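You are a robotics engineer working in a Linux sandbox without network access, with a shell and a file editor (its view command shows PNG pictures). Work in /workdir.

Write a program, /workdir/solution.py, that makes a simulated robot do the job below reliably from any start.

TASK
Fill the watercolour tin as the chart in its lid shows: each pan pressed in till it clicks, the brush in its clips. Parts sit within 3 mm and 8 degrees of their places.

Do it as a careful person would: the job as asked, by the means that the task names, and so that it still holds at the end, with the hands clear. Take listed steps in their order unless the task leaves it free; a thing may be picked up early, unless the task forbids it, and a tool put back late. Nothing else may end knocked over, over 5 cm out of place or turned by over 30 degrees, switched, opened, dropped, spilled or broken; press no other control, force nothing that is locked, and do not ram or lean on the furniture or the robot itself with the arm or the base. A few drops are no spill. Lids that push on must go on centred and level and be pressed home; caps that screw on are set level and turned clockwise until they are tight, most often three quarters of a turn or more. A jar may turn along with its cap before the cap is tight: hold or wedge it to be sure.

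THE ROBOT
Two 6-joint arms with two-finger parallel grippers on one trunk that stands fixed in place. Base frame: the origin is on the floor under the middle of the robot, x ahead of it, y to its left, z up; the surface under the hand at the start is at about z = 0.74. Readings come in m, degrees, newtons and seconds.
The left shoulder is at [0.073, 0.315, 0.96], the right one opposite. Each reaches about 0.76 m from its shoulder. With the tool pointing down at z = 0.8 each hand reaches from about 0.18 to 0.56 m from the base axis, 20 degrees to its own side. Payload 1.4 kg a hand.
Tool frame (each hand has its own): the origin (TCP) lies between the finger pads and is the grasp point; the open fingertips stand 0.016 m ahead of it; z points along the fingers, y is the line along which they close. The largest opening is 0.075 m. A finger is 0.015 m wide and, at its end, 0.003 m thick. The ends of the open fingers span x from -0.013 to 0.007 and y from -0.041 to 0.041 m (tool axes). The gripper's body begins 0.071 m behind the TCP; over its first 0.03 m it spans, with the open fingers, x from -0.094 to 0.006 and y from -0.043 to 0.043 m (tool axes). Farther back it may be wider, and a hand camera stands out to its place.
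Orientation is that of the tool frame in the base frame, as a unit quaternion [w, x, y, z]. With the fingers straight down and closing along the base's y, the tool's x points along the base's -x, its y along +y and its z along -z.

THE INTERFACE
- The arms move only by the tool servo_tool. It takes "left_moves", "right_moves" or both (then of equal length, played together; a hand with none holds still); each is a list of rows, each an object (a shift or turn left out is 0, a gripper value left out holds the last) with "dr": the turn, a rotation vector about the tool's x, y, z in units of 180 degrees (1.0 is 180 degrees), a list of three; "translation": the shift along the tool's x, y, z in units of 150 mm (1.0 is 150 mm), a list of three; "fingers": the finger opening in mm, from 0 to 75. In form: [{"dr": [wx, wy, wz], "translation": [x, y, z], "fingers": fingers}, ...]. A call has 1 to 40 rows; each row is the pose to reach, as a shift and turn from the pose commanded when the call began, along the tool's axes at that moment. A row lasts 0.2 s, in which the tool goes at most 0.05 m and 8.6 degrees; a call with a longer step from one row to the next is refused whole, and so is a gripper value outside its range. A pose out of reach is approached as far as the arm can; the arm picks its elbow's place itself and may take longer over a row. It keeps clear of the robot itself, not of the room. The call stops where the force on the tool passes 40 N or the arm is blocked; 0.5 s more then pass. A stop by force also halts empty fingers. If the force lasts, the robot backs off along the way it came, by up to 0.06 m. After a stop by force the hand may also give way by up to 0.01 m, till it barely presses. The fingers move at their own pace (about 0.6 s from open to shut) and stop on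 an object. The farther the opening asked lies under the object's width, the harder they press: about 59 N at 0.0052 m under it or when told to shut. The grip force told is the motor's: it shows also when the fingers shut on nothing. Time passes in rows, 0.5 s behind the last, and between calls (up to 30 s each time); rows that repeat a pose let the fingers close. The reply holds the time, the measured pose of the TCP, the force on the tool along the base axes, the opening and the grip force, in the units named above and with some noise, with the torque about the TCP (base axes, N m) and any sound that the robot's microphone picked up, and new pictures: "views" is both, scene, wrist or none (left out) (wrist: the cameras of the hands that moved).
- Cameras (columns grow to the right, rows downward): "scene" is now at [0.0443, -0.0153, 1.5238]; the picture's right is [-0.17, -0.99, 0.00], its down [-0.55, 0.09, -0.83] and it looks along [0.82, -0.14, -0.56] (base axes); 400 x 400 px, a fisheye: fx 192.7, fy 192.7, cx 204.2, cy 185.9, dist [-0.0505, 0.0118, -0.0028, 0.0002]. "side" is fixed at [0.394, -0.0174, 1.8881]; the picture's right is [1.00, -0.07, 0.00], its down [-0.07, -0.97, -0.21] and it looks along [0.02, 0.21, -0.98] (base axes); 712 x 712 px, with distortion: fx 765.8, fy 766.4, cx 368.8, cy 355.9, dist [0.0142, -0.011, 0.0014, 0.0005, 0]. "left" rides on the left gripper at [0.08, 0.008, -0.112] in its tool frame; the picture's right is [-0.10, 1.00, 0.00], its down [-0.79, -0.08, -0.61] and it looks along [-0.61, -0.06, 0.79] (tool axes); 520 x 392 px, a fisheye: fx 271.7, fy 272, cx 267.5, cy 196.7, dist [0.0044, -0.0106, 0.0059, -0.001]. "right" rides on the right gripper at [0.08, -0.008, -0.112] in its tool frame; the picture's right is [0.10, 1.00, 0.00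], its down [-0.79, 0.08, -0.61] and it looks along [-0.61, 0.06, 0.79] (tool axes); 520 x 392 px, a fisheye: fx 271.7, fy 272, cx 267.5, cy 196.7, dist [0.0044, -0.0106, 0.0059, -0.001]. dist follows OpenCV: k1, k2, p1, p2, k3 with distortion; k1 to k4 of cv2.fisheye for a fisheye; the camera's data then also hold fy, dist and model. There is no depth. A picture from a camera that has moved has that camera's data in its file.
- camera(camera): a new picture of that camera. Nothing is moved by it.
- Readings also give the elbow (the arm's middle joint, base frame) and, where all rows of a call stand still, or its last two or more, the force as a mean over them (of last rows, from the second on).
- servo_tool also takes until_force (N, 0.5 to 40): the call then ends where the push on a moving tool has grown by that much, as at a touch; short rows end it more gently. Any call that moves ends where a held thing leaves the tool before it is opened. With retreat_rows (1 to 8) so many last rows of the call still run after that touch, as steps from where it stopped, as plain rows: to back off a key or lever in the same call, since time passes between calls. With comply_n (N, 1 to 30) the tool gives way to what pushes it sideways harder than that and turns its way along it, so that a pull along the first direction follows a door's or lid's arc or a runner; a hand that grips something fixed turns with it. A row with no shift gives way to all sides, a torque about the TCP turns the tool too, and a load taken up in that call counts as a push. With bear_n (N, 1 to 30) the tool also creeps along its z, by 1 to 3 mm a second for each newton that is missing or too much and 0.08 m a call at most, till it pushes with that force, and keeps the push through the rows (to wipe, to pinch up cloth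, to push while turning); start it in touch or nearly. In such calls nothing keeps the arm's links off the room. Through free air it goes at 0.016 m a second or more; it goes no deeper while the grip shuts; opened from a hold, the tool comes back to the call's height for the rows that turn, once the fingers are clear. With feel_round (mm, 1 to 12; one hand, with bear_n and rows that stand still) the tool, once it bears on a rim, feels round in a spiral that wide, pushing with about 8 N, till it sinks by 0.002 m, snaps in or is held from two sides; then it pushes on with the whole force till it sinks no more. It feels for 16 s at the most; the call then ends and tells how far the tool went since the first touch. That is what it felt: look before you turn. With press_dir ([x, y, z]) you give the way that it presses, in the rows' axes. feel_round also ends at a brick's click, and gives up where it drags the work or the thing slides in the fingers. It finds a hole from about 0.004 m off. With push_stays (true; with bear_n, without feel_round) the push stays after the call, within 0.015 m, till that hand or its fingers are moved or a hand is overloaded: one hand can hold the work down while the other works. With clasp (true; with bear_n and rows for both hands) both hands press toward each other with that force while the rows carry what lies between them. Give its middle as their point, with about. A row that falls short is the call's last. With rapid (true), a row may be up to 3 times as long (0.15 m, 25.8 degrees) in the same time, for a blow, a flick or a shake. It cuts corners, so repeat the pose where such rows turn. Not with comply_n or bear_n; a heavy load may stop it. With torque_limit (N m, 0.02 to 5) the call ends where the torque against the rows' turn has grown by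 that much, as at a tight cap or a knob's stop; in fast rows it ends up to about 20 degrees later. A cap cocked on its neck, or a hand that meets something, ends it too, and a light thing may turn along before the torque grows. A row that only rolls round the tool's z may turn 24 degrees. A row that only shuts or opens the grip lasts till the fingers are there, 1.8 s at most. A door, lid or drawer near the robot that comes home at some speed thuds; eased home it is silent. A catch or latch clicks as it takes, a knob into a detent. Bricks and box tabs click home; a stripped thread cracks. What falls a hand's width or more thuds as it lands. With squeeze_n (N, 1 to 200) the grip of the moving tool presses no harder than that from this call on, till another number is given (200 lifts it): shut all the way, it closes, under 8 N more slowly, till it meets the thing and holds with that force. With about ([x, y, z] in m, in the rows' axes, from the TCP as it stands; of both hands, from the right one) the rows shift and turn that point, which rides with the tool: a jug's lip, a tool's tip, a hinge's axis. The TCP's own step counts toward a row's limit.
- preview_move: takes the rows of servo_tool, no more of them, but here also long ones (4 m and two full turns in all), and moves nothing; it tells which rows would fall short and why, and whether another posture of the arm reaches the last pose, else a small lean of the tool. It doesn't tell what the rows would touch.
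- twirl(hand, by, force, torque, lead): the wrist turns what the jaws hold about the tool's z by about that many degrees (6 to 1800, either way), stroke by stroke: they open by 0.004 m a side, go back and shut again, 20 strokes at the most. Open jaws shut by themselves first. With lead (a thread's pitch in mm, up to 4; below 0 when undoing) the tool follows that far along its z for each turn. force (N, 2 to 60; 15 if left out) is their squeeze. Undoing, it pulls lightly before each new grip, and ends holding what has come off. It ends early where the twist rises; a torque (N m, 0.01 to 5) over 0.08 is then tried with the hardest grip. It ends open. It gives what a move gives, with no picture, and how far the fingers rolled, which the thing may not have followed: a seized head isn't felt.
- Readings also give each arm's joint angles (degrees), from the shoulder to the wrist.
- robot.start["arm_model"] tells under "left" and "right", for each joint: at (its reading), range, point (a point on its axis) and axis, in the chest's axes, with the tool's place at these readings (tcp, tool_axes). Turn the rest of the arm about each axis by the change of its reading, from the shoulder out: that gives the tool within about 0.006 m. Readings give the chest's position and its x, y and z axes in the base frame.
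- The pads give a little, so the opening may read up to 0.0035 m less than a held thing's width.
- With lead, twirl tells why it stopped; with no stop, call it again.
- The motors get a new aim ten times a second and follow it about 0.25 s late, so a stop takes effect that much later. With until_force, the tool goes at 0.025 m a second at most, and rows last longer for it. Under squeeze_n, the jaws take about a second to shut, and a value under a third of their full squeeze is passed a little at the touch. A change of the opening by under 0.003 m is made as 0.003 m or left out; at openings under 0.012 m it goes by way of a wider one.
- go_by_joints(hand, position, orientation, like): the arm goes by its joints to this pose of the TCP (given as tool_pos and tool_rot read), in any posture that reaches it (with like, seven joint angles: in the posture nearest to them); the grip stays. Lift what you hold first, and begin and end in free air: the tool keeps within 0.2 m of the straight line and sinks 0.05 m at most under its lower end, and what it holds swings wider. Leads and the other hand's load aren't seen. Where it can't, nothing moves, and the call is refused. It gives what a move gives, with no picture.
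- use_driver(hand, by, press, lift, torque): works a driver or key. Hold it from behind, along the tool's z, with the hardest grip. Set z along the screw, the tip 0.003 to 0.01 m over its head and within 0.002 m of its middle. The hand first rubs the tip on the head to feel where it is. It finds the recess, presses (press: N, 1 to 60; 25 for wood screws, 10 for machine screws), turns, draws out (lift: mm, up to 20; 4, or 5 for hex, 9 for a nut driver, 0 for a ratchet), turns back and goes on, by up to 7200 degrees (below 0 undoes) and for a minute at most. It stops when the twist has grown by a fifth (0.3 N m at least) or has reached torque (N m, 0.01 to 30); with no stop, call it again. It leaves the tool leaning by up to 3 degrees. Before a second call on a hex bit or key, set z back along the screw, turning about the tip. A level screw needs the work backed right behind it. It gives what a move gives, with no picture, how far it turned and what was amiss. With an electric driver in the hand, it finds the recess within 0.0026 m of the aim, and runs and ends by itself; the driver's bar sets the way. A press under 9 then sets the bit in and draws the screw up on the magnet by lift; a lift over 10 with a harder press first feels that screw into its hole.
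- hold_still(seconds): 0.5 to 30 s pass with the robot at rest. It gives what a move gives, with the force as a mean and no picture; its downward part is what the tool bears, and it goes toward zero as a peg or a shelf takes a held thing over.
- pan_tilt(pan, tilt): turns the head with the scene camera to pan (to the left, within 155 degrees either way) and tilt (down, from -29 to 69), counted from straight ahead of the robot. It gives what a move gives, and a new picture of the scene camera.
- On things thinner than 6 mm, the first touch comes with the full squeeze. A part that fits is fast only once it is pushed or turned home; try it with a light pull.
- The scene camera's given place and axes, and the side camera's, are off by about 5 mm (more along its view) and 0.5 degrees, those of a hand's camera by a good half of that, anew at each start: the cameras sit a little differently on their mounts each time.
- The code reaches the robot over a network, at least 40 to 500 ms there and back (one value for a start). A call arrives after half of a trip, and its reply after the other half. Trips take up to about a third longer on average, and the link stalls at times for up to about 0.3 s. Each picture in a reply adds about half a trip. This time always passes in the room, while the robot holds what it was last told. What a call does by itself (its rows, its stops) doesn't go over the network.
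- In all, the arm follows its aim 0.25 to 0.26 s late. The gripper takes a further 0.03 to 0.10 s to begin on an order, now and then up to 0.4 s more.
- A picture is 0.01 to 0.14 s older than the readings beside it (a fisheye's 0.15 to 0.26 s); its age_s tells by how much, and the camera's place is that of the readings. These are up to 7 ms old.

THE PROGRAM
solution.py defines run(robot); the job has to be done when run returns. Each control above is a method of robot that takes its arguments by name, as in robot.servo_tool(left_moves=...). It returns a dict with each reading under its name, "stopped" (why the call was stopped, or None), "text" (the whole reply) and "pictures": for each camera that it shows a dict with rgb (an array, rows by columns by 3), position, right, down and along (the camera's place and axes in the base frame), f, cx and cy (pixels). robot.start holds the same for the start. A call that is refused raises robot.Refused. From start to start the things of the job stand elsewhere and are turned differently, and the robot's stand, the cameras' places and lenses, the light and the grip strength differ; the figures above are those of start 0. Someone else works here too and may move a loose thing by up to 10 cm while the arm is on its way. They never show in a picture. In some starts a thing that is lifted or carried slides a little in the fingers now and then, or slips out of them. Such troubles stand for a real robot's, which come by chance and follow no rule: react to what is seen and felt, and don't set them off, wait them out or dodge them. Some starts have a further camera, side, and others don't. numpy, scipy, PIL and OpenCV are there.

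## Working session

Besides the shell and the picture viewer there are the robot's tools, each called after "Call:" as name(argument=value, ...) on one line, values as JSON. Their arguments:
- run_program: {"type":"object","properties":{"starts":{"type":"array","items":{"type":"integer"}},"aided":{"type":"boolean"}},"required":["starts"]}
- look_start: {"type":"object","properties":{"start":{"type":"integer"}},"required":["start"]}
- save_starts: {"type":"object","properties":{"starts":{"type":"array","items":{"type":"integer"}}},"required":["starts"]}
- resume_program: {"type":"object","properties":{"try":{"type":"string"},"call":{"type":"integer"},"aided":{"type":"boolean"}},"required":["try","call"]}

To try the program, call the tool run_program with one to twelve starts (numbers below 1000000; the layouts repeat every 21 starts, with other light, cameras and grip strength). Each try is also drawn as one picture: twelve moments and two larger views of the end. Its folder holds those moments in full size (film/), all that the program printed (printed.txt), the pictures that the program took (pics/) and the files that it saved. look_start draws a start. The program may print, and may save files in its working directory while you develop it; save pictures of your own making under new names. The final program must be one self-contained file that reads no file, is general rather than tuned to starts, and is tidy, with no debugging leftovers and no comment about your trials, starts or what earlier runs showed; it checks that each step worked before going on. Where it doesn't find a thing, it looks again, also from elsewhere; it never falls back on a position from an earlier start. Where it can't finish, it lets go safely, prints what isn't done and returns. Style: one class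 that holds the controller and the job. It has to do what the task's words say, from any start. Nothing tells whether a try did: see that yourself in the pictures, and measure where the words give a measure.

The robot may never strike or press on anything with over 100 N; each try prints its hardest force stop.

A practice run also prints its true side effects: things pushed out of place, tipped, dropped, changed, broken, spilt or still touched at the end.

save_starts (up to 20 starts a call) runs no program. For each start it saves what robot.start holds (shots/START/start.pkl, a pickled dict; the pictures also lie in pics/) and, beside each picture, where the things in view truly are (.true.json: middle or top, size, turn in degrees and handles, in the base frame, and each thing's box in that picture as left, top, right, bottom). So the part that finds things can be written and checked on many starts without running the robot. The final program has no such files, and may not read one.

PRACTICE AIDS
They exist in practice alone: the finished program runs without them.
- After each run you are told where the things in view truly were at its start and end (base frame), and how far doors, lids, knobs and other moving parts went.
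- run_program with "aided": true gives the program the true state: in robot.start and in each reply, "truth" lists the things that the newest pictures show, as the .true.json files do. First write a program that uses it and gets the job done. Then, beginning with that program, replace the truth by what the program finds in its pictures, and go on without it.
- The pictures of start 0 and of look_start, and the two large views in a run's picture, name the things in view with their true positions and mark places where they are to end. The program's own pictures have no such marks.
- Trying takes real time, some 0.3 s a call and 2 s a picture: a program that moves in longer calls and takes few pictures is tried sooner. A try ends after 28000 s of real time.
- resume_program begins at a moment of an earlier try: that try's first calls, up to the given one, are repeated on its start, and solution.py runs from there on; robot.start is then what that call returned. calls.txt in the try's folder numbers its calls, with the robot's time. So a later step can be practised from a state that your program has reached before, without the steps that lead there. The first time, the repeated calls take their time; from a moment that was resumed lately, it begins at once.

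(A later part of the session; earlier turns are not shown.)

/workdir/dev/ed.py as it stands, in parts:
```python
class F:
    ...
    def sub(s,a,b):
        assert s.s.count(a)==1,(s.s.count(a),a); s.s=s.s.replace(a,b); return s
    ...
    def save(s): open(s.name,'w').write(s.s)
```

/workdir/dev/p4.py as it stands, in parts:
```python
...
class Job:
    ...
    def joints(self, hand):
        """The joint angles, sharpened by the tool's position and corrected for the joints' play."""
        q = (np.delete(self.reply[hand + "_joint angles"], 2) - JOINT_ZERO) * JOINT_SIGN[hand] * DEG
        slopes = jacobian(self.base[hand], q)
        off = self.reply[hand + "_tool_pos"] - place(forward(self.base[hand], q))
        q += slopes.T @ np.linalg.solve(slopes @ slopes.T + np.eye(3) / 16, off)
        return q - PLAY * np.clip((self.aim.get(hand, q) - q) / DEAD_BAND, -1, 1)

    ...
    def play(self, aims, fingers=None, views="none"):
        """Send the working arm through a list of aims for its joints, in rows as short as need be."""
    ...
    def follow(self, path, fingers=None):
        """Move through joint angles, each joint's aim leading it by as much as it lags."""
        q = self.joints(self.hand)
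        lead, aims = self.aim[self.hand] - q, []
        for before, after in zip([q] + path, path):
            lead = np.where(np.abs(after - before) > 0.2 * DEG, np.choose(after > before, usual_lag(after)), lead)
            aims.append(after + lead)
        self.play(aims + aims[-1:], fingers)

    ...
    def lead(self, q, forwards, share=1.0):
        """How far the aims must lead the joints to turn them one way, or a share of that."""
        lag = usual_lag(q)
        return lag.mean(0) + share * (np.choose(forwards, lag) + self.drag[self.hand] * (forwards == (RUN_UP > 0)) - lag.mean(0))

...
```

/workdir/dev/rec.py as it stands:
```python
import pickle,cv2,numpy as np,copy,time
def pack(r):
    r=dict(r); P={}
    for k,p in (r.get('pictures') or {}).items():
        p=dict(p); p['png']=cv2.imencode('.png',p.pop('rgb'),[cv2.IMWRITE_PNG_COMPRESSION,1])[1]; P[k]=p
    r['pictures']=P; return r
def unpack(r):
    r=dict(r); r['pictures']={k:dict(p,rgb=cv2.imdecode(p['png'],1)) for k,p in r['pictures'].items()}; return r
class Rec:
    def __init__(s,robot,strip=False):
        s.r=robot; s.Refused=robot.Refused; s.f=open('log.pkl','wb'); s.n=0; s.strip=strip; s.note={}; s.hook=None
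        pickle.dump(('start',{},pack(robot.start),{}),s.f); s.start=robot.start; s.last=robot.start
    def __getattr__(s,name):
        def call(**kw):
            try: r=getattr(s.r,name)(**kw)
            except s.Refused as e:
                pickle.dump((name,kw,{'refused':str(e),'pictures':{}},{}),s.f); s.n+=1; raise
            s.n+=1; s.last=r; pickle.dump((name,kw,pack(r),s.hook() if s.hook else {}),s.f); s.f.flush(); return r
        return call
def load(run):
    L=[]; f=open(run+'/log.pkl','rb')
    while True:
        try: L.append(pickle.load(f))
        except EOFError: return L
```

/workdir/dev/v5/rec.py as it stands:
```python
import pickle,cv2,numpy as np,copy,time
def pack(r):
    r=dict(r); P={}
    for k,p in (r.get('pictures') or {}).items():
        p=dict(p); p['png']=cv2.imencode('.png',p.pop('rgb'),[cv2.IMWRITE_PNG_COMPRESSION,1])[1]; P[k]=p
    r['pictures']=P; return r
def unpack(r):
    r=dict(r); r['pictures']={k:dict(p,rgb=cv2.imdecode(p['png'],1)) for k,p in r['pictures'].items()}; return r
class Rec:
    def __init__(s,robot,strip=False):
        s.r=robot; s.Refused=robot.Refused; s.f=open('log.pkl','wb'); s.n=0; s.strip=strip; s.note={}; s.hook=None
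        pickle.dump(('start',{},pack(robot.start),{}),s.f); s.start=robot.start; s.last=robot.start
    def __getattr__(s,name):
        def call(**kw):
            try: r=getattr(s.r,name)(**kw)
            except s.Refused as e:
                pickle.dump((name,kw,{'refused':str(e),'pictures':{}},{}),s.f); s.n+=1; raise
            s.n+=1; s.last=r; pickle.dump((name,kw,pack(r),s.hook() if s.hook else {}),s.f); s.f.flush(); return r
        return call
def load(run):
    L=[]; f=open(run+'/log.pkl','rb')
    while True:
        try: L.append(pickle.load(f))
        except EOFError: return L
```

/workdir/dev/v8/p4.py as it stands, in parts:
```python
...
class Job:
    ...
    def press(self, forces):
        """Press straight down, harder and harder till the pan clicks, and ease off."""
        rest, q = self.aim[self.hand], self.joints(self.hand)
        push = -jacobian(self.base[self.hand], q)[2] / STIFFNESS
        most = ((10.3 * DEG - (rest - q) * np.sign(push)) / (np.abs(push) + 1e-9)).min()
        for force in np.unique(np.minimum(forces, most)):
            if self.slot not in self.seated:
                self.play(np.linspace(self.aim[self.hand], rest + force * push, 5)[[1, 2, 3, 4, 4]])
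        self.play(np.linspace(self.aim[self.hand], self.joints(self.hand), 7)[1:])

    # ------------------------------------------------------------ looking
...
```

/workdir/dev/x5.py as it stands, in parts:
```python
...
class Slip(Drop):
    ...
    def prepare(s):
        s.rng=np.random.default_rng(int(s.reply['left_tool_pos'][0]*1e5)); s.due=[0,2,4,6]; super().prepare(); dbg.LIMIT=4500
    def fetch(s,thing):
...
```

```bash
cd /workdir/dev; grep -B5 -A1 "heard.*pop" ../runs/04[4-9]_*/dbg.txt | grep -vE "settle|UNSEAT" | cut -c9-150 | head -60; cat ../runs/04[6-9]_*/dbg.txt | grep -c "heard snap"; python - <<'E'
import rec,numpy as np
L=rec.load('/workdir/runs/049_start304')
for n in range(771,779):
    name,kw,r,h=L[n]; print(n,name,r['right_tool_pos'],r['right_contact_force'],r['right_finger_gap'],r.get('heard'),np.round(np.array(kw['right_moves'][-1]['translation'])*150,1) if 'right_moves' in kw else '')
E
```

```text
046_start312/dbg.txt-288   line 8 n4 [ 0.2 -0.9] z 9.8 [-0.6  0.6  0. ]
046_start312/dbg.txt-289   sink n1 [ 1.2 -0.8  0.7] true [2.3 1.3 4. ] yaw 0 tilt 1
046_start312/dbg.txt-290    F [4.3, -4.4, 13.8] press 0.7689 true [1.5 0.1 2. ] yaw 1 tilt 1
046_start312/dbg.txt:291    heard pop
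046_start312/dbg.txt-291    F [0.4, -0.1, 15.7] press 0.7668 true [1.5 0.1 2. ] yaw 1 tilt 1

046_start317/dbg.txt- 77   sink n1 [-0.1  0.2  0.2] true [ 0.8 -0.2  3. ] yaw 1 tilt 1
046_start317/dbg.txt- 78    F [-2.4, 1.7, 8.8] press 0.7743 true [ 0.8 -0.2  1. ] yaw 1 tilt 1
046_start317/dbg.txt- 79    heard snap
046_start317/dbg.txt- 79    F [2.8, -1.3, 17.0] press 0.7715 true [-0.2 -0.5  0. ] yaw 1 tilt 1
046_start317/dbg.txt: 80    heard pop
046_start317/dbg.txt- 80    F [-8.2, 6.5, 0.1] press 0.7766 true [-0.2 -0.5  0. ] yaw 0 tilt 0

047_start328/dbg.txt-441    F [-2.4, 2.7, 20.9] press 0.7654 true [ 0.5 -0.1  1. ] yaw 0 tilt 2
047_start328/dbg.txt-442    F [-3.9, 2.9, 23.4] press 0.7641 true [ 0.5 -0.1  1. ] yaw 0 tilt 2
047_start328/dbg.txt-443    F [5.9, -4.9, 4.0] press 0.7702 true [ 0.5 -0.1  0. ] yaw 0 tilt 2
047_start328/dbg.txt:444    heard snap, pop
047_start328/dbg.txt-445   load [-1.4 -0.1 17.5] turn [ 0.  -0.1 -0. ] true [-2.  -0.8 18.3] tilt 1/2
047_start328/dbg.txt:446    heard pop

049_start304/dbg.txt-420    F [-2.4, 2.3, 15.6] press 0.7716 true [-0.4 -0.4  0. ] yaw 1 tilt 1
049_start304/dbg.txt-421    F [0.2, 0.2, 3.5] press 0.7748 true [-0.4 -0.4  0. ] yaw 1 tilt 1
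049_start304/dbg.txt:422    heard pop
049_start304/dbg.txt-423    heard snap

049_start304/dbg.txt-773    F [-0.7, -1.4, 15.5] press 0.7658 true [-0.  -0.5  0. ] yaw 0 tilt 1
049_start304/dbg.txt-774    F [-1.7, -1.8, 0.1] press 0.7687 true [-0.  -0.5  0. ] yaw 0 tilt 0
049_start304/dbg.txt:775    heard pop
049_start304/dbg.txt-776    heard snap
239
771 servo_tool [0.4269, -0.0495, 0.7695] [-0.2, -0.6, 1.8] 0.029 None [ 0.7 -0.3  1.2]
772 servo_tool [0.4265, -0.0502, 0.7676] [-2.6, -2.7, 10.9] 0.029 None [14.8 -3.5 20.9]
773 servo_tool [0.4264, -0.05, 0.7658] [-0.7, -1.4, 15.5] 0.029 snap [11.1 -2.5 15.6]
774 servo_tool [0.4278, -0.0502, 0.7687] [-1.7, -1.8, 0.1] 0.029 None [-28.7   3.4 -48.9]
775 servo_tool [0.4283, -0.0507, 0.7691] [-0.9, -0.2, 0.3] 0.029 pop [-4.9  0.1 -5.7]
776 servo_tool [0.4285, -0.0506, 0.7692] [0.6, 0.6, -0.8] 0.038 snap [0. 0. 0.]
777 servo_tool [0.4026, -0.0672, 0.8931] [1.9, 0.6, -2.0] 0.038 None [  19.4   -5.8 -135.2]
778 go_by_joints [0.4021, -0.0678, 0.8927] [1.5, -0.5, 0.0] 0.038 None 
```

```bash
cd /workdir/dev; cat > e6.py <<'E'
from ed import F
f=F('p4.py')
f.sub('''        q = self.joints(self.hand)
        self.play([q + self.lead(q, True, 0)])
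''','''        if self.slot not in self.seated:
            q = self.joints(self.hand)
            self.play([q + self.lead(q, True, 0)])
''')
f.save()
f=F('x5.py')
f.sub("s.due=[0,2,4,6]","s.due=[2,4,5,6]")
f.save()
E
python e6.py; cat ../solution.py
```

```text
import sys,os; sys.path.insert(0,'/workdir/dev'); os.environ['OPENBLAS_NUM_THREADS']='1'
import dbg,x5
def run(robot): dbg.run(robot,x5.Slip)
```

Call:
run_program(starts=[300,302,305,310,312,316], aided=true)

```text
start 300: the program ran to its end; ended at 1929 s after 715 calls; force stops 0; side effects: none; picture: runs/050_start300/film.png
truly, at the start (base frame, m): watercolour tin middle [0.426, 0.117, 0.746], turned -12.0 degrees; travel brush middle [0.426, -0.12, 0.762], turned -90.0 degrees; gamboge pan middle [0.406, 0.371, 0.746], turned -64.0 degrees; cadmium pan middle [0.533, -0.205, 0.751], turned 40.0 degrees; crimson pan middle [0.566, 0.298, 0.75], turned -165.0 degrees; mauve pan middle [0.475, -0.161, 0.754], turned 6.0 degrees; cobalt pan middle [0.441, 0.263, 0.754], turned -107.0 degrees; viridian pan middle [0.467, 0.22, 0.754], turned 78.0 degrees; umber pan middle [0.466, -0.063, 0.754], turned 73.0 degrees; lampblack pan middle [0.431, 0.334, 0.754], turned -75.0 degrees; watercolour tin lid middle [0.441, 0.186, 0.795], turned to 112.0 degrees (shut 0.0, open 112.0); pan board middle [0.48, 0.296, 0.744], turned -75.0 degrees; turquoise pan middle [0.529, 0.257, 0.754], turned -75.0 degrees; brush board middle [0.488, -0.12, 0.751], turned -90.0 degrees; rose pan middle [0.518, -0.101, 0.754], turned -90.0 degrees
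truly, at the end (base frame, m): watercolour tin middle [0.426, 0.119, 0.746], turned -12.0 degrees; travel brush middle [0.418, 0.089, 0.752], turned -11.0 degrees; gamboge pan middle [0.352, 0.142, 0.751], turned -12.0 degrees; cadmium pan middle [0.374, 0.137, 0.751], turned 168.0 degrees; crimson pan middle [0.395, 0.133, 0.751], turned 169.0 degrees; mauve pan middle [0.417, 0.129, 0.751], turned -12.0 degrees; cobalt pan middle [0.438, 0.124, 0.751], turned 168.0 degrees; viridian pan middle [0.46, 0.12, 0.751], turned 169.0 degrees; umber pan middle [0.481, 0.115, 0.751], turned 168.0 degrees; lampblack pan middle [0.503, 0.111, 0.751], turned 168.0 degrees; pan board middle [0.48, 0.296, 0.744], turned -75.0 degrees; watercolour tin lid middle [0.44, 0.188, 0.795], turned to 112.0 degrees (shut 0.0, open 112.0); turquoise pan middle [0.529, 0.257, 0.754], turned -75.0 degrees
truly, parts that move: watercolour tin lid turns from 0 (shut) to 112 (open) degrees: 112 at the start, 111.8 to 112 on the way, 112 at the end
seated [0, 1, 2, 3, 4, 5, 6, 7, 8] tries [1 2 3 3 2 4 2 4 1]

start 302: the program ran to its end; ended at 1483 s after 572 calls; force stops 0; side effects: none; picture: runs/050_start302/film.png
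truly, at the start (base frame, m): watercolour tin middle [0.425, -0.067, 0.746], turned 71.0 degrees; travel brush middle [0.426, -0.28, 0.762], turned -86.0 degrees; gamboge pan middle [0.47, 0.143, 0.754], turned 5.0 degrees; cadmium pan middle [0.473, -0.277, 0.754], turned -92.0 degrees; crimson pan middle [0.545, 0.145, 0.754], turned -154.0 degrees; mauve pan middle [0.569, -0.221, 0.746], turned -176.0 degrees; cobalt pan middle [0.42, 0.081, 0.754], turned 37.0 degrees; viridian pan middle [0.543, 0.202, 0.754], turned -136.0 degrees; umber pan middle [0.518, -0.326, 0.754], turned 4.0 degrees; lampblack pan middle [0.451, 0.2, 0.754], turned -90.0 degrees; watercolour tin lid middle [0.358, -0.044, 0.795], turned to 112.0 degrees (shut 0.0, open 112.0); brush board middle [0.488, -0.276, 0.751], turned -86.0 degrees; rose pan middle [0.516, -0.254, 0.754], turned -86.0 degrees; turquoise pan middle [0.525, 0.1, 0.754], turned -90.0 degrees; pan board middle [0.488, 0.15, 0.744], turned -90.0 degrees
truly, at the end (base frame, m): watercolour tin middle [0.424, -0.067, 0.746], turned 71.0 degrees; travel brush middle [0.452, -0.079, 0.752], turned 72.0 degrees; gamboge pan middle [0.392, -0.138, 0.751], turned -108.0 degrees; cadmium pan middle [0.399, -0.117, 0.751], turned 72.0 degrees; crimson pan middle [0.406, -0.096, 0.751], turned 72.0 degrees; mauve pan middle [0.413, -0.075, 0.751], turned -109.0 degrees; cobalt pan middle [0.42, -0.054, 0.751], turned 72.0 degrees; viridian pan middle [0.427, -0.033, 0.751], turned -108.0 degrees; umber pan middle [0.434, -0.013, 0.751], turned 71.0 degrees; lampblack pan middle [0.441, 0.008, 0.751], turned -109.0 degrees; brush board middle [0.488, -0.275, 0.751], turned -86.0 degrees; rose pan middle [0.516, -0.253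, 0.754], turned -86.0 degrees
truly, parts that move: watercolour tin lid turns from 0 (shut) to 112 (open) degrees: 112 at the start, 112 to 112 on the way, 112 at the end
seated [0, 1, 2, 3, 4, 5, 6, 7, 8] tries [1 1 2 2 2 5 3 2 1]

start 305: the program ran to its end; ended at 1951 s after 769 calls; force stops 0; side effects: none; picture: runs/050_start305/film.png
truly, at the start (base frame, m): watercolour tin middle [0.477, 0.053, 0.746], turned -13.0 degrees; travel brush middle [0.426, -0.17, 0.762], turned -90.0 degrees; gamboge pan middle [0.553, 0.334, 0.751], turned 8.0 degrees; cadmium pan middle [0.474, -0.253, 0.751], turned -55.0 degrees; crimson pan middle [0.549, 0.263, 0.754], turned -81.0 degrees; mauve pan middle [0.508, -0.106, 0.754], turned -104.0 degrees; cobalt pan middle [0.475, 0.218, 0.754], turned 69.0 degrees; viridian pan middle [0.509, 0.334, 0.751], turned -66.0 degrees; umber pan middle [0.566, -0.231, 0.753], turned -70.0 degrees; lampblack pan middle [0.462, 0.313, 0.754], turned -70.0 degrees; brush board middle [0.488, -0.17, 0.751], turned -90.0 degrees; rose pan middle [0.518, -0.151, 0.754], turned -90.0 degrees; pan board middle [0.488, 0.25, 0.744], turned -90.0 degrees
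truly, at the end (base frame, m): watercolour tin middle [0.476, 0.054, 0.746], turned -12.0 degrees; travel brush middle [0.471, 0.024, 0.752], turned -12.0 degrees; gamboge pan middle [0.403, 0.078, 0.751], turned -12.0 degrees; cadmium pan middle [0.425, 0.074, 0.751], turned 168.0 degrees; crimson pan middle [0.446, 0.069, 0.751], turned 167.0 degrees; mauve pan middle [0.467, 0.064, 0.751], turned -12.0 degrees; cobalt pan middle [0.489, 0.059, 0.751], turned 168.0 degrees; viridian pan middle [0.51, 0.055, 0.751], turned -12.0 degrees; umber pan middle [0.532, 0.05, 0.751], turned -12.0 degrees; lampblack pan middle [0.553, 0.045, 0.751], turned -13.0 degrees; pan board middle [0.488, 0.25, 0.744], turned -90.0 degrees; turquoise pan middle [0.525, 0.2, 0.754], turned -90.0 degrees
truly, parts that move: watercolour tin lid turns from 0 (shut) to 112 (open) degrees: 112 at the start, 112 to 112 on the way, 112 at the end; paper table etching paper drawer slides from 0 (shut) to 381 (open) mm: 0 at the start, 0 to 0 on the way, 0 at the end
seated [0, 1, 2, 3, 4, 5, 6, 7, 8] tries [3 3 1 4 5 1 3 2 1]

start 310: the program ran to its end; ended at 1837 s after 741 calls; force stops 0; side effects: none; picture: runs/050_start310/film.png
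truly, at the start (base frame, m): watercolour tin middle [0.512, 0.134, 0.746], turned 16.0 degrees; travel brush middle [0.426, -0.12, 0.762], turned -90.0 degrees; gamboge pan middle [0.43, 0.356, 0.754], turned 170.0 degrees; cadmium pan middle [0.57, -0.034, 0.75], turned -80.0 degrees; crimson pan middle [0.583, 0.373, 0.749], turned -3.0 degrees; mauve pan middle [0.504, -0.042, 0.753], turned -48.0 degrees; cobalt pan middle [0.449, 0.264, 0.754], turned 52.0 degrees; viridian pan middle [0.525, 0.35, 0.754], turned -90.0 degrees; umber pan middle [0.568, -0.148, 0.752], turned -81.0 degrees; lampblack pan middle [0.474, 0.373, 0.754], turned -67.0 degrees; brush board middle [0.488, -0.12, 0.751], turned -90.0 degrees; rose pan middle [0.518, -0.101, 0.754], turned -90.0 degrees; pan board middle [0.488, 0.3, 0.744], turned -90.0 degrees
truly, at the end (base frame, m): watercolour tin middle [0.51, 0.136, 0.746], turned 16.0 degrees; travel brush middle [0.517, 0.107, 0.752], turned 16.0 degrees; gamboge pan middle [0.433, 0.123, 0.751], turned -164.0 degrees; cadmium pan middle [0.455, 0.129, 0.751], turned 16.0 degrees; crimson pan middle [0.476, 0.135, 0.751], turned -164.0 degrees; mauve pan middle [0.497, 0.141, 0.751], turned -164.0 degrees; cobalt pan middle [0.518, 0.147, 0.751], turned 15.0 degrees; viridian pan middle [0.539, 0.153, 0.751], turned 16.0 degrees; umber pan middle [0.56, 0.159, 0.751], turned 16.0 degrees; lampblack pan middle [0.582, 0.165, 0.751], turned 17.0 degrees; pan board middle [0.488, 0.3, 0.744], turned -90.0 degrees; watercolour tin lid middle [0.491, 0.204, 0.795], turned to 112.0 degrees (shut 0.0, open 112.0); turquoise pan middle [0.525, 0.25, 0.754], turned -90.0 degrees
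truly, parts that move: watercolour tin lid turns from 0 (shut) to 112 (open) degrees: 112 at the start, 111.6 to 112 on the way, 112 at the end; paper table etching paper drawer slides from 0 (shut) to 381 (open) mm: 0 at the start, 0 to 0 on the way, 0 at the end
seated [0, 1, 2, 3, 4, 5, 6, 7, 8] tries [1 2 3 3 2 2 2 6 1]

start 312: the program ran to its end; ended at 2975 s after 966 calls; force stops 0; side effects: none; picture: runs/050_start312/film.png
truly, at the start (base frame, m): watercolour tin middle [0.476, -0.028, 0.746], turned 168.0 degrees; travel brush middle [0.476, -0.22, 0.762], turned -90.0 degrees; gamboge pan middle [0.471, 0.196, 0.754], turned 58.0 degrees; cadmium pan middle [0.518, -0.292, 0.754], turned -141.0 degrees; crimson pan middle [0.575, 0.2, 0.754], turned -90.0 degrees; mauve pan middle [0.524, -0.223, 0.754], turned 148.0 degrees; cobalt pan middle [0.479, 0.256, 0.754], turned -100.0 degrees; viridian pan middle [0.622, 0.122, 0.75], turned -60.0 degrees; umber pan middle [0.618, -0.261, 0.752], turned 63.0 degrees; lampblack pan middle [0.595, 0.27, 0.754], turned 98.0 degrees; brush board middle [0.538, -0.22, 0.751], turned -90.0 degrees; watercolour tin lid middle [0.462, -0.097, 0.795], turned to 112.0 degrees (shut 0.0, open 112.0)
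truly, at the end (base frame, m): watercolour tin middle [0.478, -0.037, 0.746], turned 166.0 degrees; travel brush middle [0.485, -0.007, 0.752], turned 166.0 degrees; gamboge pan middle [0.55, -0.064, 0.751], turned 166.0 degrees; cadmium pan middle [0.529, -0.058, 0.751], turned 166.0 degrees; crimson pan middle [0.508, -0.053, 0.751], turned 166.0 degrees; mauve pan middle [0.487, -0.047, 0.751], turned 165.0 degrees; cobalt pan middle [0.465, -0.042, 0.751], turned 166.0 degrees; viridian pan middle [0.444, -0.036, 0.751], turned -14.0 degrees; umber pan middle [0.423, -0.031, 0.751], turned 165.0 degrees; lampblack pan middle [0.401, -0.025, 0.751], turned -15.0 degrees; brush board middle [0.537, -0.22, 0.751], turned -90.0 degrees
truly, parts that move: watercolour tin lid turns from 0 (shut) to 112 (open) degrees: 112 at the start, 111.7 to 112 on the way, 112 at the end; paper table etching paper drawer slides from 0 (shut) to 381 (open) mm: 0 at the start, 0 to 0 on the way, 0 at the end
seated [0, 1, 2, 3, 4, 5, 6, 7, 8] tries [2 2 2 2 6 7 3 6 1]

start 316: the program ran to its end; ended at 1580 s after 639 calls; force stops 0; side effects: none; picture: runs/050_start316/film.png
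truly, at the start (base frame, m): watercolour tin middle [0.519, -0.097, 0.746], turned 23.0 degrees; travel brush middle [0.476, -0.27, 0.762], turned -90.0 degrees; gamboge pan middle [0.503, 0.223, 0.754], turned 170.0 degrees; cadmium pan middle [0.524, -0.328, 0.754], turned 145.0 degrees; crimson pan middle [0.485, 0.064, 0.751], turned -137.0 degrees; mauve pan middle [0.582, -0.302, 0.754], turned -59.0 degrees; cobalt pan middle [0.482, 0.13, 0.754], turned -88.0 degrees; viridian pan middle [0.575, 0.218, 0.754], turned 1.0 degrees; umber pan middle [0.533, -0.208, 0.754], turned -104.0 degrees; lampblack pan middle [0.456, 0.234, 0.75], turned -133.0 degrees; brush board middle [0.538, -0.27, 0.751], turned -90.0 degrees; rose pan middle [0.568, -0.251, 0.754], turned -90.0 degrees
truly, at the end (base frame, m): watercolour tin middle [0.517, -0.095, 0.746], turned 23.0 degrees; travel brush middle [0.528, -0.123, 0.752], turned 23.0 degrees; gamboge pan middle [0.443, -0.118, 0.751], turned -157.0 degrees; cadmium pan middle [0.463, -0.109, 0.751], turned -157.0 degrees; crimson pan middle [0.484, -0.101, 0.751], turned 23.0 degrees; mauve pan middle [0.504, -0.092, 0.751], turned -157.0 degrees; cobalt pan middle [0.524, -0.083, 0.751], turned 22.0 degrees; viridian pan middle [0.544, -0.075, 0.751], turned 23.0 degrees; umber pan middle [0.565, -0.066, 0.751], turned -157.0 degrees; lampblack pan middle [0.585, -0.058, 0.751], turned 23.0 degrees; brush board middle [0.539, -0.27, 0.751], turned -90.0 degrees; rose pan middle [0.569, -0.251, 0.754], turned -90.0 degrees
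truly, parts that move: watercolour tin lid turns from 0 (shut) to 112 (open) degrees: 112 at the start, 112 to 112 on the way, 112 at the end
seated [0, 1, 2, 3, 4, 5, 6, 7, 8] tries [2 1 3 3 3 2 2 3 1]
```

```bash
cd /workdir; cat dev/build.sh; dev/build.sh /workdir/solution.py; wc solution.py; python -c "import ast;ast.parse(open('solution.py').read())"; head -60 solution.py
```

```text
#!/bin/bash
# build.sh OUT : concatenate the parts
cd /workdir/dev
python - "$1" <<'P'
import sys,re
parts=[open(f'p{i}.py').read() for i in (1,2,3,4)]
out=parts[0].rstrip('\n')+'\n'
for p in parts[1:]:
    out+='\n\n'+re.sub(r'^from p\d import \*\n+','',p).rstrip('\n')+'\n'
open(sys.argv[1],'w').write(open('head.txt').read()+out)
P
  2059  13779 109688 solution.py
"""Fill a watercolour tin as the chart in its lid shows.

The hand cameras find the tin, the pans and the brush. Each view of the tin also calibrates the arm that took it.
A thing is gripped, lined up over its slot by eye and pressed home: a pan counts as done once it has clicked, the
brush once it is seen in its clips. What cannot go straight to its slot is set down and gripped anew.
"""
from copy import copy
from types import SimpleNamespace

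import cv2
import numpy as np
from scipy.optimize import linear_sum_assignment
from scipy.spatial.transform import Rotation

DEG = np.pi / 180
UP = np.array([0.0, 0.0, 1.0])
TABLE, CABINET_TOP = 0.74, 0.852
SAFE_HEIGHT = 0.872


# ---------------------------------------------------------------- geometry

def frame(rotation=np.eye(3), origin=(0, 0, 0)):
    """Homogeneous transform(s) from rotation(s) and origin(s)."""
    rotation, origin = np.asarray(rotation, float), np.asarray(origin, float)
    T = np.zeros(np.broadcast_shapes(rotation.shape[:-2], origin.shape[:-1]) + (4, 4))
    T[..., :3, :3], T[..., :3, 3], T[..., 3, 3] = rotation, origin, 1
    return T


def shift(origin):
    return frame(origin=origin)


def spin(axis, angle):
    """Rotation(s) about a coordinate axis."""
    angle = np.asarray(angle, float)
    T = np.tile(np.eye(4), angle.shape + (1, 1))
    i, j = (axis + 1) % 3, (axis + 2) % 3
    T[..., i, i] = T[..., j, j] = np.cos(angle)
    T[..., j, i], T[..., i, j] = np.sin(angle), -np.sin(angle)
    return T


def twist(x):
    """Transform(s) from six numbers: a rotation vector and a shift."""
    x = np.asarray(x, float)
    turns = Rotation.from_rotvec(x[..., :3].reshape(-1, 3)).as_matrix()
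    return frame(turns.reshape(x.shape[:-1] + (3, 3)), x[..., 3:])


def untwist(T):
    turns = Rotation.from_matrix(T[..., :3, :3].reshape(-1, 3, 3)).as_rotvec()
    return np.concatenate([turns.reshape(T.shape[:-2] + (3,)), T[..., :3, 3]], -1)


def inverse(T):
    back = np.swapaxes(T[..., :3, :3], -1, -2)
    return frame(back, -(back @ T[..., :3, 3:])[..., 0])
```

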